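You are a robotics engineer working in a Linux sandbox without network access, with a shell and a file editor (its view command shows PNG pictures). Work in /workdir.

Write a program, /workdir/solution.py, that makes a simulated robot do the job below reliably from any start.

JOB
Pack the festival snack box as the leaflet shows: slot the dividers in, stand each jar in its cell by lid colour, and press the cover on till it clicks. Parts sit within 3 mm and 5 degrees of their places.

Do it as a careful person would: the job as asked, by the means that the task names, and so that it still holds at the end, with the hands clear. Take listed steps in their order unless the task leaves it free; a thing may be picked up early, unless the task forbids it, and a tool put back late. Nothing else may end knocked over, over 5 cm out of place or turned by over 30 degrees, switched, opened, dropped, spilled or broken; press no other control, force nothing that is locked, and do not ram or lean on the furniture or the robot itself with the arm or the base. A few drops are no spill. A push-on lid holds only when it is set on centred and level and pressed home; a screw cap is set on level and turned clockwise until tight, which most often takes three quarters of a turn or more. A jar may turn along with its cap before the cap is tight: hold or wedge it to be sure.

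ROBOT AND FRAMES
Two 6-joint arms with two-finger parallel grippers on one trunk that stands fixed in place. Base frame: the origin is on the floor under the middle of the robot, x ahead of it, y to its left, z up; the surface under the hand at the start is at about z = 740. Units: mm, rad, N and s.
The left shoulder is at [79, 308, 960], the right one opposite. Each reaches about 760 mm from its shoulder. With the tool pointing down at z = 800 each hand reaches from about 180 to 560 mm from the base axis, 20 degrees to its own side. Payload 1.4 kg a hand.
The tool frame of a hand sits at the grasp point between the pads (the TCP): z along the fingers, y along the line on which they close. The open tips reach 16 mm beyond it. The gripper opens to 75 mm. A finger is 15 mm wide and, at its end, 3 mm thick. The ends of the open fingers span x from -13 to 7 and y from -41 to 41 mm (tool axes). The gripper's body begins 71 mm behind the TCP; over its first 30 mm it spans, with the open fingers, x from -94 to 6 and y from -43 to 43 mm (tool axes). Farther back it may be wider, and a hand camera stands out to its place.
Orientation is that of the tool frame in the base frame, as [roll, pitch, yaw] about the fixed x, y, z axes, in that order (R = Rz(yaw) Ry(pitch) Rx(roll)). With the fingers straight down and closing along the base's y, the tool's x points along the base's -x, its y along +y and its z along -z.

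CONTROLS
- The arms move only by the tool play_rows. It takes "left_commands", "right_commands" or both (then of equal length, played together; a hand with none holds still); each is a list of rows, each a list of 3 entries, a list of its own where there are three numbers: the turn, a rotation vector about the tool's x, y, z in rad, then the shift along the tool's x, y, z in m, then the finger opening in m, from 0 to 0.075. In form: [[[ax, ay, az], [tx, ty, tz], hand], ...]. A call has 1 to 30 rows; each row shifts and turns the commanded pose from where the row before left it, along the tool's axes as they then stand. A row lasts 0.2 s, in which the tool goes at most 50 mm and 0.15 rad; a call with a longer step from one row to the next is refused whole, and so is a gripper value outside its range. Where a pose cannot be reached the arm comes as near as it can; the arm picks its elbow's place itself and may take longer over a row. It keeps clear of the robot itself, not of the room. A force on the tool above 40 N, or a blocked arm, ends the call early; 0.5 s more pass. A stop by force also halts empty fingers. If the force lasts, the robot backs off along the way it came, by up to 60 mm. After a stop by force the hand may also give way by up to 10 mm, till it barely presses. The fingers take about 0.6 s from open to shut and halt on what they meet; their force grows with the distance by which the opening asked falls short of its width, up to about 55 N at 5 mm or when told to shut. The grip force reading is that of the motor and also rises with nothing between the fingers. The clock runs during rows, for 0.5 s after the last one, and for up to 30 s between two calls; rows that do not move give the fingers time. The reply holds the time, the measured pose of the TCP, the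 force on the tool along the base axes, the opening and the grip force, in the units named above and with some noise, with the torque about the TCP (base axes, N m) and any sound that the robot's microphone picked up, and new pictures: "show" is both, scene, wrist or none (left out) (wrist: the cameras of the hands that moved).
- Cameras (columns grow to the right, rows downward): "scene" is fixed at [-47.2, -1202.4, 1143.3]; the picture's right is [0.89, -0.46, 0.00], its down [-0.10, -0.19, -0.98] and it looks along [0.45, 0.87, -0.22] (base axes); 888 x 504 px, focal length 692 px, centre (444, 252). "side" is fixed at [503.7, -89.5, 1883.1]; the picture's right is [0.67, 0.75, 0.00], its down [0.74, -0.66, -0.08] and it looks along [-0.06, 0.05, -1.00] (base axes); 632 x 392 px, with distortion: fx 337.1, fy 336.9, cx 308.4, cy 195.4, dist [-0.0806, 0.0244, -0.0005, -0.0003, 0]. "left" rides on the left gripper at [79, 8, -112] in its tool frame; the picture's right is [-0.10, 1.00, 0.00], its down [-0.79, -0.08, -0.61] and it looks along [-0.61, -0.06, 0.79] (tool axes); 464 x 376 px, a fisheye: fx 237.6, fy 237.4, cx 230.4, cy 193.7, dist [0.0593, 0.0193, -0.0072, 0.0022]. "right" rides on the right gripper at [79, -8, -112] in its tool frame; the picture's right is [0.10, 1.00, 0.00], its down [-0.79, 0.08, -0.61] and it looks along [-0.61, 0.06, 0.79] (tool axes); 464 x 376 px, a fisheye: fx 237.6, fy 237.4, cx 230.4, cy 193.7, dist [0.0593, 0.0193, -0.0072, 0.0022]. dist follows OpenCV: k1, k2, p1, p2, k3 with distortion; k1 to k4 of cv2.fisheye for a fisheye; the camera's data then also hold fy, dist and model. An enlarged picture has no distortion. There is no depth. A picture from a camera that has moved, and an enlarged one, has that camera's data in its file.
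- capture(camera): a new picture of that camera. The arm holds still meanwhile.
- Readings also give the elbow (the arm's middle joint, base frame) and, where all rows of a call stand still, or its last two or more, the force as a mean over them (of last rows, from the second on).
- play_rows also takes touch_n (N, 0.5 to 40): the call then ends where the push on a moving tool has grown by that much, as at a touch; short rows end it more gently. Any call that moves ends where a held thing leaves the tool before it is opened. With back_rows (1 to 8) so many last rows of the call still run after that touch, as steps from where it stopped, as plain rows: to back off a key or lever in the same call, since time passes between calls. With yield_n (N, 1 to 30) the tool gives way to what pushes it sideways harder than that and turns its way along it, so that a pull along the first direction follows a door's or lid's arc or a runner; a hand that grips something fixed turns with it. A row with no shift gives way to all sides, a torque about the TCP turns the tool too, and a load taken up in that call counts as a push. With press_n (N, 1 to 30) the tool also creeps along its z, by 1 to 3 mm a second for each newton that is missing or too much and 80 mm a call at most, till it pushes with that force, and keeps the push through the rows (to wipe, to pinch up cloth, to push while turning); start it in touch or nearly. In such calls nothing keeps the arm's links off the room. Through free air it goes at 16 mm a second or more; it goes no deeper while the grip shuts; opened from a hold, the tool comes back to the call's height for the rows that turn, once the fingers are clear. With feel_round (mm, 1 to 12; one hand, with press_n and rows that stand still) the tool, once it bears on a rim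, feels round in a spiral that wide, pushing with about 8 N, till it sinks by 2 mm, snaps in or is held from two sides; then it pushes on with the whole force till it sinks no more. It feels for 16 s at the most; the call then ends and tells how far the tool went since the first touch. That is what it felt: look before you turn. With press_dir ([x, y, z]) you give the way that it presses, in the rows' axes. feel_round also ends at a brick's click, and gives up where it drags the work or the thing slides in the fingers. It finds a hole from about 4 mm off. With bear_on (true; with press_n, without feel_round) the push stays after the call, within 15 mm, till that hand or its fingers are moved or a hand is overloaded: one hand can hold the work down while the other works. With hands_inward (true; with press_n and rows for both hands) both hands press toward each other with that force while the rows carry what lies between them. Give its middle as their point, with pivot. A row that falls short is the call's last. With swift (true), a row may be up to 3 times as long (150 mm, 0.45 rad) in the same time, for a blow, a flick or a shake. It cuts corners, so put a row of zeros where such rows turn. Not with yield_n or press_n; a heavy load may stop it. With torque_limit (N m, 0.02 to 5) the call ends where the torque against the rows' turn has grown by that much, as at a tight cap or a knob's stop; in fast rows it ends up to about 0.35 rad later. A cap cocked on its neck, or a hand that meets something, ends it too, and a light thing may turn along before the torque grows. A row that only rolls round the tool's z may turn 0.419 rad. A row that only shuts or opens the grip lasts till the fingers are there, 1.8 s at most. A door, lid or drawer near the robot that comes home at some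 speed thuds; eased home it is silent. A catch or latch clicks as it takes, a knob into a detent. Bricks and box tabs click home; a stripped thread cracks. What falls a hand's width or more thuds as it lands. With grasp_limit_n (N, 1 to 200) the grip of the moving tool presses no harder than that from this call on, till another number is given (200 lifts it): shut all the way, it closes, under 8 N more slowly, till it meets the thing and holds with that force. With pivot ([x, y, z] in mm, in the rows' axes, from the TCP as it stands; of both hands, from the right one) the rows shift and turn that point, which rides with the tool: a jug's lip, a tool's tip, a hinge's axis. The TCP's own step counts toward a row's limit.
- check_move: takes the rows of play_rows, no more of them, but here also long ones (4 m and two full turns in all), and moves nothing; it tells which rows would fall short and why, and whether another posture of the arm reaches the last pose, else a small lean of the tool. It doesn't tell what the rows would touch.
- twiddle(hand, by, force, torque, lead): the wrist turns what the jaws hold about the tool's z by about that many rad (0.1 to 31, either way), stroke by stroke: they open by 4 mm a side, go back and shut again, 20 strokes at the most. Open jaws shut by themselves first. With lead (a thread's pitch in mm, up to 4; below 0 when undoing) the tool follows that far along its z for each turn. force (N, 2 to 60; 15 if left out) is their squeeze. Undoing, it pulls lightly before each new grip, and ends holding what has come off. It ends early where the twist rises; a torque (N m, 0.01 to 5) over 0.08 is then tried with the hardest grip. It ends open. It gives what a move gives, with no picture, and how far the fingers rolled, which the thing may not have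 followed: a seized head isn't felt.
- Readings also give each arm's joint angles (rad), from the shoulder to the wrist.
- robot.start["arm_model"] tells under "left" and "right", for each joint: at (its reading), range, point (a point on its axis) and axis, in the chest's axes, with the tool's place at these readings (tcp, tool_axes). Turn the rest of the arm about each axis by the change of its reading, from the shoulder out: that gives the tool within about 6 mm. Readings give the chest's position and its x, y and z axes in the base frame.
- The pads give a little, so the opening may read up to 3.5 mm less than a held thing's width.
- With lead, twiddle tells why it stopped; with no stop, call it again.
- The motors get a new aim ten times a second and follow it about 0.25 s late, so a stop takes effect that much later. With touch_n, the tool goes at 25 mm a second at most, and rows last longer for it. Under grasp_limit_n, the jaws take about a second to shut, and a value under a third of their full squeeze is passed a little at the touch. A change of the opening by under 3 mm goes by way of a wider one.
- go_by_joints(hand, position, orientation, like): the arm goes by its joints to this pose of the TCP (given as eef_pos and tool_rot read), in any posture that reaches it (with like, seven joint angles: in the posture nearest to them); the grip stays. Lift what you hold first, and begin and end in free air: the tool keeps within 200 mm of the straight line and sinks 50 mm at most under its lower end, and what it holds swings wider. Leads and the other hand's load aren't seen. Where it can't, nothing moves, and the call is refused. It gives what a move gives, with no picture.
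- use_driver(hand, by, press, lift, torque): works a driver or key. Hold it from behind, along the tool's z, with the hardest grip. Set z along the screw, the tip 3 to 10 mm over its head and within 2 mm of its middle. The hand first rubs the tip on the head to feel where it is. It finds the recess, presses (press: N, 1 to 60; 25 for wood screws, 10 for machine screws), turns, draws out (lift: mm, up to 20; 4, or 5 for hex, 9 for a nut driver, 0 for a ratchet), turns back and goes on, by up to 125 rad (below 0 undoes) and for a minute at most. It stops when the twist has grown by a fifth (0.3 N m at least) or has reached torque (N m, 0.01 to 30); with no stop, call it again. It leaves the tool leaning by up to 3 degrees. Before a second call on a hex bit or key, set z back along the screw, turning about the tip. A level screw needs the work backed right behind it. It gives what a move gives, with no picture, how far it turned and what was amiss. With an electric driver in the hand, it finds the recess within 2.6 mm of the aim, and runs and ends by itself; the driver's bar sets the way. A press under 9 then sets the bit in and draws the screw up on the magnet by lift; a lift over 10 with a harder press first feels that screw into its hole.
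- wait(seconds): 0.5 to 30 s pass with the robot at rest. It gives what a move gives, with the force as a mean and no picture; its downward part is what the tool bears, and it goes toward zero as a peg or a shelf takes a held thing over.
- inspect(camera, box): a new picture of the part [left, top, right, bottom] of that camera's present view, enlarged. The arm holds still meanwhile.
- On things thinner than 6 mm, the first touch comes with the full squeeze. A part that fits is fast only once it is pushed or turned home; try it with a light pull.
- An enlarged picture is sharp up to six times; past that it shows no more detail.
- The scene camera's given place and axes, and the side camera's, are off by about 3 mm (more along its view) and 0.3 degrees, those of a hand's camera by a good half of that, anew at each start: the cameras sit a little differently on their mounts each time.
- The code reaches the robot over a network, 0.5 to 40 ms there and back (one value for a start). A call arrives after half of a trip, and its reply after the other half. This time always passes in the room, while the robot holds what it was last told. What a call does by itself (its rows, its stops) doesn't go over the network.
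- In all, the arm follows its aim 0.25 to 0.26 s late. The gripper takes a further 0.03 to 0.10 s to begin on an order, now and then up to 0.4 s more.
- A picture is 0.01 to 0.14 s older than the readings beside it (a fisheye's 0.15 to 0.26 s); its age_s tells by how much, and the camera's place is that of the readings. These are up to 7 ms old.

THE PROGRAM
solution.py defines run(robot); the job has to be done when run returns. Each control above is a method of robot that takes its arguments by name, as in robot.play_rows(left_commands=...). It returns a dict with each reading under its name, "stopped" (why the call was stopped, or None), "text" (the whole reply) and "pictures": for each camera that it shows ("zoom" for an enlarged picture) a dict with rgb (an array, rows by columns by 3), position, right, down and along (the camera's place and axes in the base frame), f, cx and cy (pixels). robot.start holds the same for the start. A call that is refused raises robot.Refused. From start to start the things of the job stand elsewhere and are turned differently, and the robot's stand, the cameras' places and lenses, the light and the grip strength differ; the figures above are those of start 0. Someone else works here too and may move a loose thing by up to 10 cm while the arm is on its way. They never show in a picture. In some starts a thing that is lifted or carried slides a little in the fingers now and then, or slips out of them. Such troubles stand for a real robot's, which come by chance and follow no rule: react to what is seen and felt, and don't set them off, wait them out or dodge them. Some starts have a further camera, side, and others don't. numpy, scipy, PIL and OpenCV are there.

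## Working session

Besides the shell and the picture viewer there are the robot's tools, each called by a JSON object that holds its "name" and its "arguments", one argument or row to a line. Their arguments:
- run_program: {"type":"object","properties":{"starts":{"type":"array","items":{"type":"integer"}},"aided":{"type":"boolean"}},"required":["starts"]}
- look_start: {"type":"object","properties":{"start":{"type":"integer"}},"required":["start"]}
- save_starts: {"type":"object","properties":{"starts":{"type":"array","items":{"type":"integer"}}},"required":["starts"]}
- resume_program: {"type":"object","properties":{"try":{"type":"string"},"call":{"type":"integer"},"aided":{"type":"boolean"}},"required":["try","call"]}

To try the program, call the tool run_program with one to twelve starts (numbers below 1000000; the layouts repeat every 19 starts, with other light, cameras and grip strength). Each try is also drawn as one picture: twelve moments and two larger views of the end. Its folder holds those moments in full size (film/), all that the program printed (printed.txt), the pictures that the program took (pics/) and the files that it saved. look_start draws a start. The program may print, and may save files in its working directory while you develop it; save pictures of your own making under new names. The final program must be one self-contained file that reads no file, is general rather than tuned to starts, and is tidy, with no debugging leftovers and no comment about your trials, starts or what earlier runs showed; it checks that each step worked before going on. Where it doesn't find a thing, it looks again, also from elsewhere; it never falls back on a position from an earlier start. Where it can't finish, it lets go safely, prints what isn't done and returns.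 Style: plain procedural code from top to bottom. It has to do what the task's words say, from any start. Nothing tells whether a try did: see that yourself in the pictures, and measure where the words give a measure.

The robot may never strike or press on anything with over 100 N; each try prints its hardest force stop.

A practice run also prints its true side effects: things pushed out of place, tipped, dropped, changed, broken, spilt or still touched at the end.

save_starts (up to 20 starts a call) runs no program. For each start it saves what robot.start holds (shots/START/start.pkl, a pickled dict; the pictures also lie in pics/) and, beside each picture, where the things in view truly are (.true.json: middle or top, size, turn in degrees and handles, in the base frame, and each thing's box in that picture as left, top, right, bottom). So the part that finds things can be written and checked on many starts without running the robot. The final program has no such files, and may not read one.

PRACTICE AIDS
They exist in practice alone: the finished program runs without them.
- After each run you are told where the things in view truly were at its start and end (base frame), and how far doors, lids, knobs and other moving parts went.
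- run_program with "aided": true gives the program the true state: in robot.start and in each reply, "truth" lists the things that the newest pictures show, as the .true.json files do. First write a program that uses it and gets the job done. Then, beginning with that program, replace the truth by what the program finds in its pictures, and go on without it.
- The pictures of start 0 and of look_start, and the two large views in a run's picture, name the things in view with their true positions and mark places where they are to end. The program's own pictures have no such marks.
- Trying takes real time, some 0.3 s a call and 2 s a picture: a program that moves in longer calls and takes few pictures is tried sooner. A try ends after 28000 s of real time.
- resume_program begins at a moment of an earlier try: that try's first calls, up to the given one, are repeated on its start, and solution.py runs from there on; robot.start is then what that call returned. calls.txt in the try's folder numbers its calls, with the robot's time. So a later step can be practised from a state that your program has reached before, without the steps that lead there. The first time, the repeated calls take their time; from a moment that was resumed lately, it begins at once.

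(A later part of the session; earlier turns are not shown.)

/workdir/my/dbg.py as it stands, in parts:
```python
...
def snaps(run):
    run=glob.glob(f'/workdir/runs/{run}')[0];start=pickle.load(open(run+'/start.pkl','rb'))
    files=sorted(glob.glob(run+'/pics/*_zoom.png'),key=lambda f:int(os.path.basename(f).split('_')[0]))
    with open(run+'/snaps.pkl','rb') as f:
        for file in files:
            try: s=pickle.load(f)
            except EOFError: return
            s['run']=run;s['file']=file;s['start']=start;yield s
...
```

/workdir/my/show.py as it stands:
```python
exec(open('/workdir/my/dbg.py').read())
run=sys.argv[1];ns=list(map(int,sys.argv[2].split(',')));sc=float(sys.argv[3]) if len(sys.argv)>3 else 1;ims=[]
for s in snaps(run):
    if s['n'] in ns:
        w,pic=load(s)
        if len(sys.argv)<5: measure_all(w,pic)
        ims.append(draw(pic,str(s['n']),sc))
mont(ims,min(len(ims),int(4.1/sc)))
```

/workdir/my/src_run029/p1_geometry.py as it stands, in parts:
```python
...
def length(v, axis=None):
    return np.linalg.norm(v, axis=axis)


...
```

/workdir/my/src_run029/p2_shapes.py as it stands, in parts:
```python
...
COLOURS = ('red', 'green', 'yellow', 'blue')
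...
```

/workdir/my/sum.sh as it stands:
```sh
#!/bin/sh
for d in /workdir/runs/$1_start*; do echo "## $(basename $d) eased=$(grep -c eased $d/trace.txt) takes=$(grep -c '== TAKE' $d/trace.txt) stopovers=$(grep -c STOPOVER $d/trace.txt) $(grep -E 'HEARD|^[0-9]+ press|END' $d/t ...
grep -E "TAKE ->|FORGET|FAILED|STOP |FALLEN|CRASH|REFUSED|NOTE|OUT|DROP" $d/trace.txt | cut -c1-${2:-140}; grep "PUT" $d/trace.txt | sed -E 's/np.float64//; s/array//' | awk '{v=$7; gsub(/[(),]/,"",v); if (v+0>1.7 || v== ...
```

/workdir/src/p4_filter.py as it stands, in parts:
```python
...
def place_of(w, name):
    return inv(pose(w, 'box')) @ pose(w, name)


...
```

{"name": "run_program", "arguments": {
  "starts": [59,62,63,64,65,66,67,69,70,72,73,74],
  "aided": true
}}

```text
start 59: the program ran to its end; ended at 1014 s after 407 calls; force stops 0; side effects: none; picture: runs/030_start59/film.png
truly, at the start (base frame, mm): long divider middle [392.0, 0.0, 766.0], turned -90.0 degrees; long divider middle [430.0, 0.0, 766.0], turned -90.0 degrees; short divider middle [382.0, 280.0, 766.0], turned -90.0 degrees; short divider middle [417.0, 280.0, 766.0], turned -90.0 degrees; short divider middle [452.0, 280.0, 766.0], turned -90.0 degrees; boondi jar middle [522.0, -333.0, 778.0], turned -6.0 degrees; laddu jar middle [571.0, -185.0, 778.0], turned 55.0 degrees; murukku jar middle [422.0, -250.0, 778.0], turned -90.0 degrees; chegodi jar middle [692.0, -274.0, 778.0], turned -67.0 degrees; murukku jar middle [499.0, -187.0, 778.0], turned 171.0 degrees; chegodi jar middle [442.0, -427.0, 778.0], turned 101.0 degrees; chegodi jar middle [602.0, -250.0, 778.0], turned -90.0 degrees; murukku jar middle [512.0, -400.0, 778.0], turned -90.0 degrees; chegodi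 jar middle [435.0, -179.0, 778.0], turned 85.0 degrees; murukku jar middle [644.0, -352.0, 778.0], turned 93.0 degrees; laddu jar middle [422.0, -325.0, 778.0], turned -90.0 degrees
truly, at the end (base frame, mm): long divider middle [596.0, 0.0, 770.0], turned -90.0 degrees; long divider middle [538.0, 1.0, 770.0], turned -90.0 degrees; short divider middle [567.0, 58.0, 770.0], turned 0.0 degrees; short divider middle [567.0, 0.0, 770.0], turned 0.0 degrees; short divider middle [566.0, -57.0, 770.0], turned 0.0 degrees; boondi jar middle [507.0, -87.0, 782.0], turned -155.0 degrees; laddu jar middle [626.0, 29.0, 782.0], turned 115.0 degrees; murukku jar middle [509.0, 31.0, 782.0], turned -44.0 degrees; chegodi jar middle [509.0, 89.0, 782.0], turned -21.0 degrees; murukku jar middle [566.0, -86.0, 782.0], turned -144.0 degrees; chegodi jar middle [567.0, -29.0, 782.0], turned 147.0 degrees; chegodi jar middle [625.0, -86.0, 782.0], turned -44.0 degrees; murukku jar middle [568.0, 88.0, 782.0], turned 16.0 degrees; chegodi jar middle [567.0, 28.0, 782.0], turned 86.0 degrees; murukku jar middle [625.0, -29.0, 782.0], turned 124.0 degrees; laddu jar middle [509.0, -27.0, 782.0], turned -59.0 degrees
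The box is packed and its cover has clicked.

start 62: the program ran to its end; ended at 1295 s after 532 calls; force stops 0; side effects: none; picture: runs/030_start62/film.png
truly, at the start (base frame, mm): long divider middle [392.0, 150.0, 766.0], turned -90.0 degrees; long divider middle [430.0, 150.0, 766.0], turned -90.0 degrees; short divider middle [382.0, 430.0, 766.0], turned -90.0 degrees; short divider middle [417.0, 430.0, 766.0], turned -90.0 degrees; short divider middle [452.0, 430.0, 766.0], turned -90.0 degrees; boondi jar middle [512.0, -175.0, 778.0], turned -90.0 degrees; laddu jar middle [688.0, -50.0, 778.0], turned -77.0 degrees; murukku jar middle [422.0, -100.0, 778.0], turned -90.0 degrees; chegodi jar middle [602.0, -175.0, 778.0], turned -90.0 degrees; murukku jar middle [531.0, -31.0, 778.0], turned 10.0 degrees; chegodi jar middle [409.0, -267.0, 778.0], turned -163.0 degrees; chegodi jar middle [693.0, -138.0, 778.0], turned -102.0 degrees; murukku jar middle [512.0, -250.0, 778.0], turned -90.0 degrees; chegodi jar middle [422.0, -25.0, 778.0], turned -90.0 degrees; murukku jar middle [624.0, -269.0, 778.0], turned -167.0 degrees; laddu jar middle [445.0, -163.0, 778.0], turned 176.0 degrees
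truly, at the end (base frame, mm): long divider middle [597.0, 150.0, 770.0], turned -90.0 degrees; long divider middle [538.0, 150.0, 770.0], turned -90.0 degrees; short divider middle [567.0, 92.0, 770.0], turned 180.0 degrees; short divider middle [567.0, 150.0, 770.0], turned 180.0 degrees; short divider middle [567.0, 208.0, 770.0], turned -180.0 degrees; boondi jar middle [508.0, 62.0, 782.0], turned -58.0 degrees; laddu jar middle [509.0, 121.0, 782.0], turned -89.0 degrees; murukku jar middle [626.0, 120.0, 782.0], turned -88.0 degrees; chegodi jar middle [509.0, 238.0, 782.0], turned 2.0 degrees; murukku jar middle [569.0, 237.0, 782.0], turned -18.0 degrees; chegodi jar middle [568.0, 179.0, 782.0], turned -71.0 degrees; chegodi jar middle [567.0, 120.0, 782.0], turned -85.0 degrees; murukku jar middle [511.0, 178.0, 782.0], turned -88.0 degrees; chegodi jar middle [626.0, 62.0, 782.0], turned -118.0 degrees; murukku jar middle [568.0, 63.0, 782.0], turned -102.0 degrees; laddu jar middle [625.0, 179.0, 782.0], turned 179.0 degrees
The box is packed and its cover has clicked.

start 63: the program ran to its end; ended at 1035 s after 420 calls; force stops 0; side effects: none; picture: runs/030_start63/film.png
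truly, at the start (base frame, mm): long divider middle [392.0, 50.0, 766.0], turned -90.0 degrees; long divider middle [430.0, 50.0, 766.0], turned -90.0 degrees; short divider middle [382.0, 330.0, 766.0], turned -90.0 degrees; short divider middle [417.0, 330.0, 766.0], turned -90.0 degrees; short divider middle [452.0, 330.0, 766.0], turned -90.0 degrees; boondi jar middle [484.0, -298.0, 778.0], turned 4.0 degrees; laddu jar middle [667.0, -167.0, 778.0], turned 30.0 degrees; murukku jar middle [422.0, -200.0, 778.0], turned -90.0 degrees; chegodi jar middle [568.0, -265.0, 778.0], turned -108.0 degrees; murukku jar middle [483.0, -140.0, 778.0], turned 93.0 degrees; chegodi jar middle [384.0, -382.0, 778.0], turned -51.0 degrees; chegodi jar middle [602.0, -200.0, 778.0], turned -90.0 degrees; murukku jar middle [458.0, -383.0, 778.0], turned -95.0 degrees; chegodi jar middle [422.0, -125.0, 778.0], turned -90.0 degrees; murukku jar middle [642.0, -337.0, 778.0], turned 167.0 degrees; laddu jar middle [422.0, -275.0, 778.0], turned -90.0 degrees
truly, at the end (base frame, mm): long divider middle [597.0, 50.0, 770.0], turned -90.0 degrees; long divider middle [539.0, 50.0, 770.0], turned -90.0 degrees; short divider middle [568.0, 108.0, 770.0], turned 180.0 degrees; short divider middle [568.0, 50.0, 770.0], turned 180.0 degrees; short divider middle [568.0, -8.0, 770.0], turned 180.0 degrees; boondi jar middle [510.0, -36.0, 782.0], turned 35.0 degrees; laddu jar middle [510.0, 22.0, 782.0], turned 61.0 degrees; murukku jar middle [626.0, 22.0, 782.0], turned -104.0 degrees; chegodi jar middle [569.0, 22.0, 782.0], turned -77.0 degrees; murukku jar middle [567.0, 137.0, 782.0], turned 94.0 degrees; chegodi jar middle [510.0, 137.0, 782.0], turned -50.0 degrees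; chegodi jar middle [626.0, -36.0, 782.0], turned -105.0 degrees; murukku jar middle [568.0, -38.0, 782.0], turned 12.0 degrees; chegodi jar middle [568.0, 79.0, 782.0], turned -89.0 degrees; murukku jar middle [510.0, 78.0, 782.0], turned 174.0 degrees; laddu jar middle [628.0, 79.0, 782.0], turned 0.0 degrees
The box is packed and its cover has clicked.

start 64: the program ran to its end; ended at 998 s after 396 calls; force stops 0; side effects: none; picture: runs/030_start64/film.png
truly, at the start (base frame, mm): long divider middle [342.0, 200.0, 766.0], turned -90.0 degrees; long divider middle [380.0, 200.0, 766.0], turned -90.0 degrees; short divider middle [332.0, 480.0, 766.0], turned -90.0 degrees; short divider middle [367.0, 480.0, 766.0], turned -90.0 degrees; short divider middle [402.0, 480.0, 766.0], turned -90.0 degrees; boondi jar middle [462.0, -125.0, 778.0], turned -90.0 degrees; laddu jar middle [552.0, 25.0, 778.0], turned -90.0 degrees; murukku jar middle [372.0, -50.0, 778.0], turned -90.0 degrees; chegodi jar middle [636.0, -132.0, 778.0], turned -28.0 degrees; murukku jar middle [466.0, 42.0, 778.0], turned 10.0 degrees; chegodi jar middle [356.0, -225.0, 778.0], turned 26.0 degrees; chegodi jar middle [578.0, -43.0, 778.0], turned 152.0 degrees; murukku jar middle [444.0, -223.0, 778.0], turned -124.0 degrees; chegodi jar middle [367.0, 12.0, 778.0], turned -9.0 degrees; murukku jar middle [561.0, -152.0, 778.0], turned -100.0 degrees; laddu jar middle [381.0, -136.0, 778.0], turned 88.0 degrees
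truly, at the end (base frame, mm): long divider middle [546.0, 200.0, 770.0], turned 90.0 degrees; long divider middle [488.0, 200.0, 770.0], turned -90.0 degrees; short divider middle [517.0, 142.0, 770.0], turned 180.0 degrees; short divider middle [517.0, 200.0, 770.0], turned 180.0 degrees; short divider middle [517.0, 258.0, 770.0], turned 180.0 degrees; boondi jar middle [459.0, 114.0, 782.0], turned -75.0 degrees; laddu jar middle [458.0, 171.0, 782.0], turned -30.0 degrees; murukku jar middle [575.0, 170.0, 782.0], turned -90.0 degrees; chegodi jar middle [460.0, 288.0, 782.0], turned 17.0 degrees; murukku jar middle [517.0, 288.0, 782.0], turned 85.0 degrees; chegodi jar middle [518.0, 229.0, 782.0], turned 116.0 degrees; chegodi jar middle [519.0, 171.0, 782.0], turned -148.0 degrees; murukku jar middle [459.0, 228.0, 782.0], turned -19.0 degrees; chegodi jar middle [575.0, 111.0, 782.0], turned -9.0 degrees; murukku jar middle [516.0, 113.0, 782.0], turned -100.0 degrees; laddu jar middle [574.0, 228.0, 782.0], turned 89.0 degrees
The box is packed and its cover has clicked.

start 65: the program ran to its end; ended at 1077 s after 423 calls; force stops 0; side effects: none; picture: runs/030_start65/film.png
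truly, at the start (base frame, mm): long divider middle [292.0, 50.0, 766.0], turned -90.0 degrees; long divider middle [330.0, 50.0, 766.0], turned -90.0 degrees; short divider middle [282.0, 330.0, 766.0], turned -90.0 degrees; short divider middle [317.0, 330.0, 766.0], turned -90.0 degrees; short divider middle [352.0, 330.0, 766.0], turned -90.0 degrees; boondi jar middle [412.0, -275.0, 778.0], turned -90.0 degrees; laddu jar middle [535.0, -124.0, 778.0], turned 39.0 degrees; murukku jar middle [322.0, -200.0, 778.0], turned -90.0 degrees; chegodi jar middle [515.0, -289.0, 778.0], turned -163.0 degrees; murukku jar middle [412.0, -125.0, 778.0], turned -90.0 degrees; chegodi jar middle [298.0, -369.0, 778.0], turned -105.0 degrees; chegodi jar middle [485.0, -214.0, 778.0], turned -5.0 degrees; murukku jar middle [383.0, -344.0, 778.0], turned -98.0 degrees; chegodi jar middle [322.0, -125.0, 778.0], turned -90.0 degrees; murukku jar middle [534.0, -383.0, 778.0], turned -90.0 degrees; laddu jar middle [276.0, -287.0, 778.0], turned 65.0 degrees
truly, at the end (base frame, mm): long divider middle [496.0, 50.0, 770.0], turned -90.0 degrees; long divider middle [438.0, 50.0, 770.0], turned -90.0 degrees; short divider middle [467.0, -8.0, 770.0], turned 180.0 degrees; short divider middle [467.0, 50.0, 770.0], turned 180.0 degrees; short divider middle [467.0, 108.0, 770.0], turned -180.0 degrees; boondi jar middle [408.0, -37.0, 782.0], turned -121.0 degrees; laddu jar middle [526.0, 78.0, 782.0], turned 68.0 degrees; murukku jar middle [468.0, 137.0, 782.0], turned -90.0 degrees; chegodi jar middle [467.0, 79.0, 782.0], turned -118.0 degrees; murukku jar middle [467.0, -36.0, 782.0], turned 0.0 degrees; chegodi jar middle [468.0, 20.0, 782.0], turned -46.0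 degrees; chegodi jar middle [409.0, 138.0, 782.0], turned 24.0 degrees; murukku jar middle [409.0, 80.0, 782.0], turned -69.0 degrees; chegodi jar middle [526.0, -37.0, 782.0], turned -75.0 degrees; murukku jar middle [526.0, 22.0, 782.0], turned -45.0 degrees; laddu jar middle [409.0, 21.0, 782.0], turned 34.0 degrees
The box is packed and its cover has clicked.

start 66: the program ran to its end; ended at 935 s after 376 calls; force stops 0; side effects: none; picture: runs/030_start66/film.png
truly, at the start (base frame, mm): long divider middle [292.0, 50.0, 766.0], turned -90.0 degrees; long divider middle [330.0, 50.0, 766.0], turned -90.0 degrees; short divider middle [282.0, 330.0, 766.0], turned -90.0 degrees; short divider middle [317.0, 330.0, 766.0], turned -90.0 degrees; short divider middle [352.0, 330.0, 766.0], turned -90.0 degrees; boondi jar middle [412.0, -275.0, 778.0], turned -90.0 degrees; laddu jar middle [502.0, -125.0, 778.0], turned -90.0 degrees; murukku jar middle [303.0, -204.0, 778.0], turned -3.0 degrees; chegodi jar middle [557.0, -288.0, 778.0], turned 66.0 degrees; murukku jar middle [397.0, -121.0, 778.0], turned 101.0 degrees; chegodi jar middle [346.0, -324.0, 778.0], turned -14.0 degrees; chegodi jar middle [551.0, -209.0, 778.0], turned -145.0 degrees; murukku jar middle [412.0, -350.0, 778.0], turned -90.0 degrees; chegodi jar middle [322.0, -125.0, 778.0], turned -90.0 degrees; murukku jar middle [477.0, -358.0, 778.0], turned -68.0 degrees; laddu jar middle [264.0, -284.0, 778.0], turned 84.0 degrees
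truly, at the end (base frame, mm): long divider middle [497.0, 50.0, 770.0], turned -90.0 degrees; long divider middle [438.0, 50.0, 770.0], turned -90.0 degrees; short divider middle [467.0, -8.0, 770.0], turned -180.0 degrees; short divider middle [468.0, 50.0, 770.0], turned -180.0 degrees; short divider middle [467.0, 108.0, 770.0], turned -180.0 degrees; boondi jar middle [409.0, -36.0, 782.0], turned -118.0 degrees; laddu jar middle [525.0, 80.0, 782.0], turned -103.0 degrees; murukku jar middle [468.0, 138.0, 782.0], turned -1.0 degrees; chegodi jar middle [467.0, 21.0, 782.0], turned 112.0 degrees; murukku jar middle [525.0, 21.0, 782.0], turned 102.0 degrees; chegodi jar middle [409.0, 139.0, 782.0], turned -10.0 degrees; chegodi jar middle [467.0, 80.0, 782.0], turned -113.0 degrees; murukku jar middle [469.0, -38.0, 782.0], turned 47.0 degrees; chegodi jar middle [526.0, -37.0, 782.0], turned -73.0 degrees; murukku jar middle [408.0, 79.0, 782.0], turned -37.0 degrees; laddu jar middle [409.0, 21.0, 782.0], turned 56.0 degrees
The box is packed and its cover has clicked.

start 67: the program ran to its end; ended at 962 s after 387 calls; force stops 0; side effects: none; picture: runs/030_start67/film.png
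truly, at the start (base frame, mm): long divider middle [292.0, 150.0, 766.0], turned -90.0 degrees; long divider middle [330.0, 150.0, 766.0], turned -90.0 degrees; short divider middle [282.0, 430.0, 766.0], turned -90.0 degrees; short divider middle [317.0, 430.0, 766.0], turned -90.0 degrees; short divider middle [352.0, 430.0, 766.0], turned -90.0 degrees; boondi jar middle [412.0, -175.0, 778.0], turned -90.0 degrees; laddu jar middle [590.0, -41.0, 778.0], turned 54.0 degrees; murukku jar middle [322.0, -100.0, 778.0], turned -90.0 degrees; chegodi jar middle [587.0, -154.0, 778.0], turned -117.0 degrees; murukku jar middle [412.0, -25.0, 778.0], turned -90.0 degrees; chegodi jar middle [334.0, -287.0, 778.0], turned -34.0 degrees; chegodi jar middle [497.0, -59.0, 778.0], turned 174.0 degrees; murukku jar middle [412.0, -250.0, 778.0], turned -90.0 degrees; chegodi jar middle [348.0, -14.0, 778.0], turned -171.0 degrees; murukku jar middle [490.0, -226.0, 778.0], turned -17.0 degrees; laddu jar middle [347.0, -183.0, 778.0], turned -167.0 degrees
truly, at the end (base frame, mm): long divider middle [496.0, 150.0, 770.0], turned -90.0 degrees; long divider middle [438.0, 150.0, 770.0], turned -90.0 degrees; short divider middle [467.0, 92.0, 770.0], turned -180.0 degrees; short divider middle [467.0, 150.0, 770.0], turned -180.0 degrees; short divider middle [468.0, 208.0, 770.0], turned 180.0 degrees; boondi jar middle [410.0, 63.0, 782.0], turned -60.0 degrees; laddu jar middle [409.0, 122.0, 782.0], turned 54.0 degrees; murukku jar middle [467.0, 237.0, 782.0], turned 15.0 degrees; chegodi jar middle [466.0, 122.0, 782.0], turned -87.0 degrees; murukku jar middle [525.0, 122.0, 782.0], turned -90.0 degrees; chegodi jar middle [409.0, 238.0, 782.0], turned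 71.0 degrees; chegodi jar middle [468.0, 180.0, 782.0], turned 175.0 degrees; murukku jar middle [468.0, 62.0, 782.0], turned -31.0 degrees; chegodi jar middle [525.0, 63.0, 782.0], turned -146.0 degrees; murukku jar middle [408.0, 180.0, 782.0], turned 43.0 degrees; laddu jar middle [526.0, 178.0, 782.0], turned -152.0 degrees
The box is packed and its cover has clicked.

start 69: the program ran to its end; ended at 977 s after 392 calls; force stops 0; side effects: none; picture: runs/030_start69/film.png
truly, at the start (base frame, mm): long divider middle [342.0, 50.0, 766.0], turned -90.0 degrees; long divider middle [380.0, 50.0, 766.0], turned -90.0 degrees; short divider middle [332.0, 330.0, 766.0], turned -90.0 degrees; short divider middle [367.0, 330.0, 766.0], turned -90.0 degrees; short divider middle [402.0, 330.0, 766.0], turned -90.0 degrees; boondi jar middle [462.0, -275.0, 778.0], turned -90.0 degrees; laddu jar middle [631.0, -121.0, 778.0], turned -120.0 degrees; murukku jar middle [382.0, -191.0, 778.0], turned 62.0 degrees; chegodi jar middle [624.0, -291.0, 778.0], turned 38.0 degrees; murukku jar middle [462.0, -125.0, 778.0], turned -90.0 degrees; chegodi jar middle [327.0, -353.0, 778.0], turned 101.0 degrees; chegodi jar middle [594.0, -192.0, 778.0], turned 22.0 degrees; murukku jar middle [473.0, -339.0, 778.0], turned 82.0 degrees; chegodi jar middle [372.0, -125.0, 778.0], turned -90.0 degrees; murukku jar middle [598.0, -370.0, 778.0], turned 159.0 degrees; laddu jar middle [404.0, -300.0, 778.0], turned -96.0 degrees
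truly, at the end (base frame, mm): long divider middle [547.0, 50.0, 770.0], turned -90.0 degrees; long divider middle [489.0, 50.0, 770.0], turned -90.0 degrees; short divider middle [517.0, -8.0, 770.0], turned 180.0 degrees; short divider middle [517.0, 50.0, 770.0], turned -180.0 degrees; short divider middle [517.0, 108.0, 770.0], turned 180.0 degrees; boondi jar middle [459.0, -36.0, 782.0], turned 15.0 degrees; laddu jar middle [576.0, 80.0, 782.0], turned -135.0 degrees; murukku jar middle [577.0, 21.0, 782.0], turned 78.0 degrees; chegodi jar middle [460.0, 138.0, 782.0], turned 84.0 degrees; murukku jar middle [518.0, 137.0, 782.0], turned -105.0 degrees; chegodi jar middle [518.0, 22.0, 782.0], turned 146.0 degrees; chegodi jar middle [576.0, -36.0, 782.0], turned 52.0 degrees; murukku jar middle [519.0, -36.0, 782.0], turned 142.0 degrees; chegodi jar middle [518.0, 79.0, 782.0], turned -75.0 degrees; murukku jar middle [460.0, 80.0, 782.0], turned -171.0 degrees; laddu jar middle [460.0, 22.0, 782.0], turned -66.0 degrees
The box is packed and its cover has clicked.

start 70: the program ran to its end; ended at 1068 s after 421 calls; force stops 0; side effects: none; picture: runs/030_start70/film.png
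truly, at the start (base frame, mm): long divider middle [292.0, 50.0, 766.0], turned -90.0 degrees; long divider middle [330.0, 50.0, 766.0], turned -90.0 degrees; short divider middle [282.0, 330.0, 766.0], turned -90.0 degrees; short divider middle [317.0, 330.0, 766.0], turned -90.0 degrees; short divider middle [352.0, 330.0, 766.0], turned -90.0 degrees; boondi jar middle [412.0, -275.0, 778.0], turned -90.0 degrees; laddu jar middle [570.0, -134.0, 778.0], turned -28.0 degrees; murukku jar middle [322.0, -200.0, 778.0], turned -90.0 degrees; chegodi jar middle [557.0, -294.0, 778.0], turned 21.0 degrees; murukku jar middle [451.0, -118.0, 778.0], turned -177.0 degrees; chegodi jar middle [271.0, -382.0, 778.0], turned -16.0 degrees; chegodi jar middle [570.0, -214.0, 778.0], turned 70.0 degrees; murukku jar middle [421.0, -353.0, 778.0], turned 80.0 degrees; chegodi jar middle [322.0, -125.0, 778.0], turned -90.0 degrees; murukku jar middle [485.0, -347.0, 778.0], turned -10.0 degrees; laddu jar middle [342.0, -302.0, 778.0], turned 53.0 degrees
truly, at the end (base frame, mm): long divider middle [496.0, 50.0, 770.0], turned -90.0 degrees; long divider middle [438.0, 50.0, 770.0], turned -90.0 degrees; short divider middle [466.0, -8.0, 770.0], turned 180.0 degrees; short divider middle [466.0, 50.0, 770.0], turned 180.0 degrees; short divider middle [466.0, 108.0, 770.0], turned 180.0 degrees; boondi jar middle [408.0, -37.0, 782.0], turned -45.0 degrees; laddu jar middle [525.0, 80.0, 782.0], turned -13.0 degrees; murukku jar middle [467.0, 138.0, 782.0], turned -90.0 degrees; chegodi jar middle [468.0, 80.0, 782.0], turned 66.0 degrees; murukku jar middle [526.0, 21.0, 782.0], turned -162.0 degrees; chegodi jar middle [468.0, 21.0, 782.0], turned 59.0 degrees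; chegodi jar middle [410.0, 138.0, 782.0], turned 115.0 degrees; murukku jar middle [466.0, -37.0, 782.0], turned -160.0 degrees; chegodi jar middle [525.0, -37.0, 782.0], turned -75.0 degrees; murukku jar middle [410.0, 79.0, 782.0], turned 39.0 degrees; laddu jar middle [410.0, 22.0, 782.0], turned 23.0 degrees
The box is packed and its cover has clicked.

start 72: the program ran to its end; ended at 1324 s after 505 calls; force stops 0; side effects: none; picture: runs/030_start72/film.png
truly, at the start (base frame, mm): long divider middle [392.0, 50.0, 766.0], turned -90.0 degrees; long divider middle [430.0, 50.0, 766.0], turned -90.0 degrees; short divider middle [382.0, 330.0, 766.0], turned -90.0 degrees; short divider middle [417.0, 330.0, 766.0], turned -90.0 degrees; short divider middle [452.0, 330.0, 766.0], turned -90.0 degrees; boondi jar middle [539.0, -284.0, 778.0], turned 111.0 degrees; laddu jar middle [602.0, -125.0, 778.0], turned -90.0 degrees; murukku jar middle [422.0, -200.0, 778.0], turned -90.0 degrees; chegodi jar middle [672.0, -256.0, 778.0], turned 149.0 degrees; murukku jar middle [512.0, -125.0, 778.0], turned -90.0 degrees; chegodi jar middle [390.0, -341.0, 778.0], turned -122.0 degrees; chegodi jar middle [685.0, -157.0, 778.0], turned -4.0 degrees; murukku jar middle [512.0, -350.0, 778.0], turned -90.0 degrees; chegodi jar middle [422.0, -125.0, 778.0], turned -90.0 degrees; murukku jar middle [643.0, -352.0, 778.0], turned 27.0 degrees; laddu jar middle [405.0, -270.0, 778.0], turned 103.0 degrees
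truly, at the end (base frame, mm): long divider middle [597.0, 50.0, 770.0], turned -90.0 degrees; long divider middle [539.0, 50.0, 770.0], turned -90.0 degrees; short divider middle [568.0, 108.0, 770.0], turned 180.0 degrees; short divider middle [568.0, 50.0, 770.0], turned 180.0 degrees; short divider middle [568.0, -8.0, 770.0], turned 0.0 degrees; boondi jar middle [509.0, -37.0, 782.0], turned 141.0 degrees; laddu jar middle [510.0, 21.0, 782.0], turned -75.0 degrees; murukku jar middle [568.0, 138.0, 782.0], turned -75.0 degrees; chegodi jar middle [626.0, -39.0, 782.0], turned -151.0 degrees; murukku jar middle [569.0, -37.0, 782.0], turned -60.0 degrees; chegodi jar middle [569.0, 20.0, 782.0], turned -138.0 degrees; chegodi jar middle [510.0, 137.0, 782.0], turned 26.0 degrees; murukku jar middle [625.0, 20.0, 782.0], turned -105.0 degrees; chegodi jar middle [568.0, 79.0, 782.0], turned -90.0 degrees; murukku jar middle [510.0, 80.0, 782.0], turned 77.0 degrees; laddu jar middle [626.0, 79.0, 782.0], turned -168.0 degrees
The box is packed and its cover has clicked.

start 73: the program ran to its end; ended at 1022 s after 400 calls; force stops 0; side effects: none; picture: runs/030_start73/film.png
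truly, at the start (base frame, mm): long divider middle [392.0, 100.0, 766.0], turned -90.0 degrees; long divider middle [430.0, 100.0, 766.0], turned -90.0 degrees; short divider middle [382.0, 380.0, 766.0], turned -90.0 degrees; short divider middle [417.0, 380.0, 766.0], turned -90.0 degrees; short divider middle [452.0, 380.0, 766.0], turned -90.0 degrees; boondi jar middle [512.0, -225.0, 778.0], turned -90.0 degrees; laddu jar middle [657.0, -65.0, 778.0], turned 85.0 degrees; murukku jar middle [422.0, -150.0, 778.0], turned -90.0 degrees; chegodi jar middle [682.0, -209.0, 778.0], turned 55.0 degrees; murukku jar middle [512.0, -75.0, 778.0], turned -90.0 degrees; chegodi jar middle [392.0, -330.0, 778.0], turned 166.0 degrees; chegodi jar middle [602.0, -150.0, 778.0], turned -90.0 degrees; murukku jar middle [505.0, -288.0, 778.0], turned -105.0 degrees; chegodi jar middle [422.0, -75.0, 778.0], turned -90.0 degrees; murukku jar middle [640.0, -297.0, 778.0], turned 74.0 degrees; laddu jar middle [437.0, -247.0, 778.0], turned -13.0 degrees
truly, at the end (base frame, mm): long divider middle [597.0, 100.0, 770.0], turned -90.0 degrees; long divider middle [539.0, 100.0, 770.0], turned -90.0 degrees; short divider middle [567.0, 42.0, 770.0], turned -180.0 degrees; short divider middle [568.0, 100.0, 770.0], turned 180.0 degrees; short divider middle [568.0, 158.0, 770.0], turned 180.0 degrees; boondi jar middle [510.0, 13.0, 782.0], turned -61.0 degrees; laddu jar middle [511.0, 72.0, 782.0], turned 113.0 degrees; murukku jar middle [567.0, 187.0, 782.0], turned -91.0 degrees; chegodi jar middle [627.0, 13.0, 782.0], turned 113.0 degrees; murukku jar middle [626.0, 70.0, 782.0], turned -92.0 degrees; chegodi jar middle [510.0, 187.0, 782.0], turned 149.0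 degrees; chegodi jar middle [568.0, 71.0, 782.0], turned -91.0 degrees; murukku jar middle [510.0, 129.0, 782.0], turned -106.0 degrees; chegodi jar middle [568.0, 129.0, 782.0], turned -91.0 degrees; murukku jar middle [569.0, 13.0, 782.0], turned 118.0 degrees; laddu jar middle [625.0, 128.0, 782.0], turned 75.0 degrees
The box is packed and its cover has clicked.

start 74: the program ran to its end; ended at 958 s after 387 calls; force stops 0; side effects: none; picture: runs/030_start74/film.png
truly, at the start (base frame, mm): long divider middle [342.0, 50.0, 766.0], turned -90.0 degrees; long divider middle [380.0, 50.0, 766.0], turned -90.0 degrees; short divider middle [332.0, 330.0, 766.0], turned -90.0 degrees; short divider middle [367.0, 330.0, 766.0], turned -90.0 degrees; short divider middle [402.0, 330.0, 766.0], turned -90.0 degrees; boondi jar middle [426.0, -261.0, 778.0], turned -89.0 degrees; laddu jar middle [526.0, -123.0, 778.0], turned -118.0 degrees; murukku jar middle [383.0, -201.0, 778.0], turned 95.0 degrees; chegodi jar middle [580.0, -280.0, 778.0], turned -18.0 degrees; murukku jar middle [461.0, -139.0, 778.0], turned 175.0 degrees; chegodi jar middle [372.0, -350.0, 778.0], turned -90.0 degrees; chegodi jar middle [630.0, -175.0, 778.0], turned 49.0 degrees; murukku jar middle [492.0, -338.0, 778.0], turned -73.0 degrees; chegodi jar middle [372.0, -125.0, 778.0], turned -90.0 degrees; murukku jar middle [615.0, -349.0, 778.0], turned -105.0 degrees; laddu jar middle [338.0, -273.0, 778.0], turned -131.0 degrees
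truly, at the end (base frame, mm): long divider middle [546.0, 50.0, 770.0], turned -90.0 degrees; long divider middle [488.0, 50.0, 770.0], turned -90.0 degrees; short divider middle [516.0, 50.0, 770.0], turned 180.0 degrees; short divider middle [516.0, 108.0, 770.0], turned 180.0 degrees; short divider middle [516.0, -8.0, 770.0], turned 0.0 degrees; boondi jar middle [458.0, -37.0, 782.0], turned 32.0 degrees; laddu jar middle [575.0, 78.0, 782.0], turned -118.0 degrees; murukku jar middle [518.0, -38.0, 782.0], turned 131.0 degrees; chegodi jar middle [518.0, 22.0, 782.0], turned 27.0 degrees; murukku jar middle [576.0, 20.0, 782.0], turned 175.0 degrees; chegodi jar middle [460.0, 138.0, 782.0], turned 15.0 degrees; chegodi jar middle [575.0, -36.0, 782.0], turned 80.0 degrees; murukku jar middle [460.0, 81.0, 782.0], turned -43.0 degrees; chegodi jar middle [517.0, 80.0, 782.0], turned -74.0 degrees; murukku jar middle [518.0, 138.0, 782.0], turned -59.0 degrees; laddu jar middle [459.0, 22.0, 782.0], turned -100.0 degrees
The box is packed and its cover has clicked.
```

```bash
cd /workdir; my/sum.sh 030
```

```text
## 030_start59 eased=7 takes=18 stopovers=0 press 10;HEARD snap;press 17;press 2;END real 973;
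405 PUT cover 17 True off ((0.9), ([ 0.4, -0.4, -0.2]))
## 030_start62 eased=7 takes=24 stopovers=1 press 10;HEARD snap;press 17;press 2;END real 1171;
461 CHECK {'long 1': (0.3,), 'long 0': (0.3,), 'short 4': (0.2,), 'short 3': (0.4,), 'short 2': (0.5,), 'blue 16': (1.1,), 'yellow 6': (0.5,
283 PUT red 13 False off ((1.8), ([-1.7,  0.2,  0. ]))
378 PUT green 9 False off ((1.9), ([-1. ,  1.6,  0. ]))
400 PUT green 9 False off ((2.1), ([-0.1, -2.1,  0. ]))
530 PUT cover 17 True off ((1.2), ([0.1, 0.2, 0. ]))
## 030_start63 eased=6 takes=21 stopovers=0 press 10;HEARD snap;press 17;press 2;END real 974;
214 FORGET green 9 [ 657.4 -329.4  752. ]
214 TAKE -> False
198 PUT yellow 6 False off ((1.9), ([-1.8, -0.6,  0. ]))
214 PUT green 9 False off ((343.6), ([  85.2, -332.9,   -4. ]))
418 PUT cover 17 True off ((1.5), ([-0.1,  0.1,  0.6]))
## 030_start64 eased=6 takes=19 stopovers=1 press 10;HEARD snap;press 17;press 2;END real 918;
289 PUT red 10 False off ((2.5), ([-2.3,  0.9,  0. ]))
394 PUT cover 17 True off ((1.2), ([0.5, 0.4, 0.3]))
## 030_start65 eased=7 takes=20 stopovers=0 HEARD snap;press 10;press 17;press 2;END real 1037;
131 STOP stopped in row 12 (left hand): the held thing left the tool; the commanded pose is now the measured one
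133 FORGET short 2 [363. 331. 752.]
139 FALLEN short 2 [-102.7  282.1    0. ][ 0.   0.  89.8] [(0.97, 404, [-103.0, 282.0, -1.0]), (0.97, 402, [-103.0, 282.0, -1.0])] 24
384 STOP stopped in row 12 (left hand): the held thing left the tool; the commanded pose is now the measured one
386 FORGET cover 17 [490.6 339.6 752. ]
392 FALLEN cover 17 [ 14.5 288.1   0. ][-0.   0.  -0.8] [(0.67, 911, [14.0, 288.0, -1.0]), (0.3, 166, [-167.0, 292.0, 0.0])] 15
421 PUT cover 17 True off ((1.3), ([0.3, 0.1, 0.6]))
## 030_start66 eased=6 takes=19 stopovers=0 press 10;HEARD snap;press 17;press 2;END real 886;
285 FORGET red 10 [ 353.8 -318.8  752. ]
285 TAKE -> False
285 PUT red 10 False off ((407.8), ([ -68.2, -402. ,   -4. ]))
374 PUT cover 17 True off ((1.0), ([0.3, 0.2, 0.4]))
## 030_start67 eased=7 takes=19 stopovers=0 press 10;HEARD snap;press 17;press 2;END real 918;
205 FORGET red 8 [361.8 -12.6 752. ]
205 TAKE -> False
205 PUT red 8 False off ((260.9), ([-237.3, -108.4,   -4. ]))
385 PUT cover 17 True off ((1.4), ([0.3, 0.2, 0.6]))
## 030_start69 eased=6 takes=18 stopovers=0 press 10;HEARD snap;press 17;press 2;END real 925;
390 PUT cover 17 True off ((1.3), ([ 0.3, -0. ,  0.5]))
## 030_start70 eased=6 takes=19 stopovers=0 press 10;HEARD snap;press 17;press 2;END real 1016;
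280 FORGET green 12 [ 476.4 -346.2  752. ]
281 TAKE -> False
281 PUT green 12 False off ((312.4), ([  84.7, -300.7,   -4. ]))
419 PUT cover 17 True off ((0.6), ([0.4, 0.4, 0. ]))
## 030_start72 eased=6 takes=21 stopovers=0 press 10;HEARD snap;press 17;press 2;END real 1186;
48 FALLEN cover 17 False [(0.73, 228, [13.0, 291.0, 1.0]), (0.28, 29, [7.0, 4.0, -7.0])] 19
54 FALLEN cover 17 False [(0.47, 67, [4.0, 4.0, -5.0]), (0.26, 162, [7.0, 15.0, 59.0])] 14
62 FALLEN cover 17 False [(0.7, 7, [3.0, 13.0, -4.0]), (0.28, 53, [-40.0, 120.0, 49.0])] 17
68 FALLEN cover 17 False [(0.74, 25, [9.0, 7.0, -13.0]), (0.21, 123, [24.0, -39.0, 27.0])] 16
261 FORGET green 12 [ 650.8 -350.4  752. ]
261 TAKE -> False
206 PUT yellow 6 False off ((1.8), ([-1.5,  1.1,  0. ]))
241 PUT yellow 6 False off ((2.4), ([2.2, 0.8, 0. ]))
261 PUT green 12 False off ((338.2), ([  67.5, -331.4,   -4. ]))
503 PUT cover 17 True off ((0.9), ([ 0.5, -0.2,  0.1]))
## 030_start73 eased=7 takes=18 stopovers=0 press 10;HEARD snap;press 17;press 2;END real 944;
398 PUT cover 17 True off ((1.7), ([-0. ,  0.2,  0.6]))
## 030_start74 eased=7 takes=19 stopovers=0 press 10;HEARD snap;press 17;press 2;END real 890;
221 FORGET green 7 [ 389.9 -201.2  752. ]
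222 TAKE -> False
222 PUT green 7 False off ((324.8), ([ -37.4, -322.7,   -4. ]))
385 PUT cover 17 True off ((1.0), ([0.2, 0.1, 0.5]))
```

```bash
cd /workdir && grep -E "cover|FALLEN" runs/030_start72/trace.txt | head -14 | cut -c1-220; grep CHECK runs/030_start62/trace.txt | sed -E "s/,\)//g; s/['(]//g" | cut -c1-330; cat > my/acc.py <<'E'
exec(open('/workdir/my/dbg.py').read())
E=[];TR=[];W=[]
for d in sorted(sum([glob.glob(f'runs/{r}_start*') for r in sys.argv[1:]],[])):
    S=list(snaps(d[5:]));tr0=S[0]['start']['truth'];o=np.array(min(t['centre'] for t in tr0 if 'long' in t['name']))+[175,0,-14] if any('long' in t['name'] for t in tr0) else None
    n=[int(l.split()[0]) for l in open(d+'/trace.txt') if ' CHECK ' in l]
    if not n: continue
    n=n[-1];w=pickle.loads([s for s in S if s['n']>n][0]['w']) if any(s['n']>n for s in S) else None
    if w is None: continue
    tr={tuple(t['centre']):t for s in [s for s in S if s['n']<=n][-2:] for t in s['truth'] if 'centre' in t}
    div=[np.array(c)[:2] for c,t in tr.items() if 'divider' in t['name']]
    if len(div)!=5: print(d,'div',len(div));continue
    b=np.mean(div,0)
    for name,st in w['packed'].items():
        if st['kind'] in COLOURS:
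            c=[np.array(c)[:2]-b-st['place'][:2,3] for c,t in tr.items() if 'jar' in t['name']];c=min(c,key=length)
            if length(c)<8: E.append((place_of(w,name)-st['place'])[:2,3]-c);TR.append(c)
E=np.array(E);TR=np.array(TR);print(len(E),'est err mean',E.mean(0),'sd',E.std(0),'max',np.sort(length(E,1))[-5:],'| true mean',TR.mean(0),'sd',TR.std(0),'max',np.sort(length(TR,1))[-8:])
E
python3 my/acc.py 030
```

```text
3 discover [('box', [567.0, 56.0])] rejected [] 0.7
21 discover [('red 8', [430.0, -124.0]), ('red 10', [399.0, -340.0]), ('green 7', [431.0, -199.0]), ('green 9', [522.0, -349.0]), ('green 12', [653.0, -350.0]), ('yellow 6', [414.0, -269.0]), ('yellow 15', [611.0, -123.0
23 discover [('red 11', [681.0, -253.0]), ('green 14', [520.0, -124.0])] rejected [] 14.2
25 discover [('red 13', [693.0, -154.0])] rejected [] 24.6
27 discover [] rejected [] 23.3
30 discover [('long 0', [400.0, 51.0]), ('long 1', [438.0, 51.0])] rejected [] 15.0
30 look l box:0.77/281 red13!:0.19/16 cover17!:0.00/336
32 discover [('short 2', [460.0, 330.0]), ('short 3', [425.0, 330.0]), ('short 4', [390.0, 330.0])] rejected [('cover 17', 0.54, np.int64(196))] 8.4
32 look l box:0.88/127 cover17!:0.54/360 cover17!:0.18/490
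34 discover [] rejected [('cover 17', 0.49, np.int64(217))] 1.7
34 look l box:0.70/181 cover17!:0.49/446 cover17!:0.08/342
36 discover [] rejected [] 1.9
38 discover [] rejected [] 5.2
38 look l cover17!:0.43/390
461 CHECK {long 1: 0.3, long 0: 0.3, short 4: 0.2, short 3: 0.4, short 2: 0.5, blue 16: 1.1, yellow 6: 0.5, green 7: 0.4, red 8: 0.7, green 12: 0.9, red 11: 0.2, red 13: 0.5, green 14: 2.1, OUT), red 10: 0.7, green 9: 1.3, yellow 15: 0.4, blue 5: 2.4, OUT)}
496 CHECK {long 1: 0.3, long 0: 0.3, short 4: 0.2, short 3: 0.3, short 2: 0.6, blue 16: 1.0, yellow 6: 0.5, green 7: 0.5, red 8: 0.8, green 12: 0.7, red 11: 0.1, red 13: 0.4, red 10: 0.5, green 9: 1.4, yellow 15: 0.4, green 14: 0.8, blue 5: 1.4}
132 est err mean [-0.28  0.06] sd [0.39 0.45] max [1.22 1.25 1.39 1.39 1.54] | true mean [0.24 0.14] sd [0.76 0.77] max [2.   2.   2.01 2.06 2.24 2.24 2.24 2.24]
```

```bash
cd /workdir && grep -E "cover17|FALLEN" runs/030_start72/trace.txt | sed -E 's/ look (.).*cover17/\1/' | cut -c1-80| tr '\n' ' '; python3 my/show.py 030_start72 32,34 1.7
```

```text
30l!:0.00/336 32l!:0.18/490 34l!:0.08/342 38l!:0.43/390 46l!:0.68/199 48 FALLEN cover 17 False [(0.73, 228, [13.0, 291.0, 1.0]), (0.28, 29, [7.0, 4.0, 54 FALLEN cover 17 False [(0.47, 67, [4.0, 4.0, -5.0]), (0.26, 162, [7.0, 15.0,  62 FALLEN cover 17 False [(0.7, 7, [3.0, 13.0, -4.0]), (0.28, 53, [-40.0, 120.0, 68 FALLEN cover 17 False [(0.74, 25, [9.0, 7.0, -13.0]), (0.21, 123, [24.0, -39. 119l!:0.34/192 | at [-114.8  280.1   14. ] tilt[0. 0.] E[0.2 0.1 0. ] 138l!:0.32/225 | at [-149.9  279.9   14. ] tilt[0. 0.] E[ 0.1 -0.1  0. ] 155l!:0.35/210 | at [-185.   280.1   14. ] tilt[0. 0.] E[-0.   0.1  0. ] 182l!:0.14/108 | at [59.8 87.9 35.9] tilt[ 0.2 -0.3] off[1.9 0.8 5.9] pad[-1.1 - 185l!:0.17/107 | at [58.7 87.  34.5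] tilt[-0.3 -0.6] off[ 0.5 -0.3  4.5] pad[-1. 197l!:0.36/109 | at [60.9 29.6 75.1] tilt[-0.1 -1.3] off[ 2.9  0.  45.1] E[ 0.9  202l!:0.42/113 | at [56.2 29.9 30. ] tilt[0. 0.] off[-1.8  0.9  0. ] E[-0.8 -0.1 270r!:0.26/102 | at [ 56.  -25.2  73.2] tilt[-0.5 -0.8] off[-2.3  4.1 43.2] E[ 1 272r!:0.28/99 | at [ 57.9 -28.   73.4] tilt[0.2 0. ] off[-0.1  0.9 43.4] E[ 0.9  274r!:0.43/87 | at [ 59.4 -28.1  38.5] tilt[-0.3  0.5] off[1.6 1.  8.5] E[ 0.4   284r!:0.22/100 | at [ 56.4 -29.1  30. ] tilt[0. 0.] off[-1.6 -0.1  0. ] E[-0.6 - 291r!:0.28/167 | at [ 56.6 -88.3  72.4] tilt[ 0.6 -0.5] off[-1.3 -1.6 42.4] E[ 0 293r!:0.39/139 | at [ 59.7 -88.1  37.4] tilt[0.1 0.2] off[ 1.8 -1.1  7.4] E[ 0.7 297r!:0.38/143 | at [ 58.3 -87.9  36. ] tilt[-0.1  0.1] off[ 0.3 -0.9  6. ] E[ 0 300r!:0.34/173 | at [ 57.6 -88.1  30. ] tilt[0. 0.] off[-0.4 -1.1  0. ] E[-0.4 - 321l!:0.40/65 | at [ 0.1 88.  30. ] tilt[0. 0.] off[0.1 1.  0. ] E[ 0.1 -0.   0. 360r!:0.44/137 | at [  0.7 -26.   37. ] tilt[-0.3  0.1] off[0.8 3.1 7. ] E[-0.3  369r!:0.38/146 | at [ -54.9 -174.8   26. ] tilt[0. 0.] E[0.1 0.2 0. ] 374r!:0.23/141 | at [  0.6 -86.5  75.8] tilt[0.3 0.2] off[ 0.8  0.4 45.8] E[-0.4 379r!:0.30/158 | at [  0.8 -86.2  30. ] tilt[0. 0.] off[0.8 0.8 0. ] E[-0.2 -0.2 387r!:0.35/227 | at [-59.2  89.4  73.8] tilt[-0.1 -0.1] off[-1.2  2.4 43.8] E[-0 389r!:0.44/218 | at [-55.3  86.3  36.9] tilt[0.3 0.1] off[ 2.8 -0.8  6.9] E[-0.3 405r!:0.28/208 | at [-58.3  29.8  75.2] tilt[ 0.8 -0.4] off[-0.2  0.4 45.2] E[-0 407r!:0.28/191 | at [-55.1  28.2  37.3] tilt[0.2 0. ] off[ 3.  -0.9  7.3] E[-1.1 410r!:0.26/183 | at [-58.7  29.   34.3] tilt[-0.1 -0.3] off[-0.8 -0.   4.3] E[-0 413r!:0.30/259 | at [-58.5  29.3  30. ] tilt[0. 0.] off[-0.5  0.3  0. ] E[-0.5 - 422r!:0.35/191 | at [-56.7 -29.6  36.1] tilt[0.2 0.1] off[ 1.4 -0.6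  6.1] E[-0.7 428r!:0.34/194 | at [-58.2 -28.8  34.8] tilt[ 0.2 -0.1] off[-0.3  0.1  4.8] E[-0 462l:0.61/373 | at [ 12.7 290.3  14. ] tilt[0. 0.] 464l:0.65/266 red8!:0.82/11 | at [ 12.8 290.4  14. ] tilt[0. 0.] 468l:0.69/242 | at [-1.7 -2.  84.7] tilt[1.5 1.3] off[-1.3 -1.7 43.7] pad[-0.7   469r:0.64/455 short2!:0.36/33 red11!:0.55/31 yellow6!:0.50/30 | at [-1.7 -1.6 85 470l:0.70/237 | at [-1.8 -1.6 85. ] tilt[1.4 1.3] off[-1.4 -1.3 44. ] pad[-0.7   471r:0.65/456 short2!:0.36/33 yellow6!:0.57/30 | at [-1.8 -1.5 85. ] tilt[1.3 1. 477l:0.63/181 | at [-3.6 -2.  60.5] tilt[1.6 1.7] off[-3.2 -1.6 19.5] pad[-0.7 - 478r:0.47/404 short2!:0.34/34 red11!:0.58/31 yellow6!:0.47/17 | at [-3.8 -1.7 61 484l:0.70/137 | at [-3.3 -1.3 56.1] tilt[1.4 2. ] off[-2.9 -0.8 15.2] pad[-0.8 - 485r:0.54/413 short2!:0.36/33 red11!:0.48/29 yellow6!:0.42/12 | at [-3.2 -1.2 56 488l:0.64/152 short2!:0.56/16 | at [-1.7 -1.5 56.2] tilt[1.7 1.7] off[-1.3 -1.1  489r:0.49/410 short2!:0.36/32 red11!:0.46/26 red8!:0.59/27 yellow6!:0.50/12 blue 493l:0.69/62 short4!:0.20/101 short3!:0.42/36 short2!:0.75/12 | at [ 1.1  0.6 43 494r:0.76/254 red10!:0.59/32 short3!:0.45/20 red11!:0.58/33 red8!:0.46/24 | at [ 502l:0.74/133 green7!:0.47/34 | at [ 0.4 -0.2 41. ] tilt[-0.  -0.3] off[ 0.4 -0. 503r:0.50/297 red11!:0.59/29 red8!:0.46/24 | at [ 0.6 -0.2 41.1] tilt[-0.2 -0.2] 
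```

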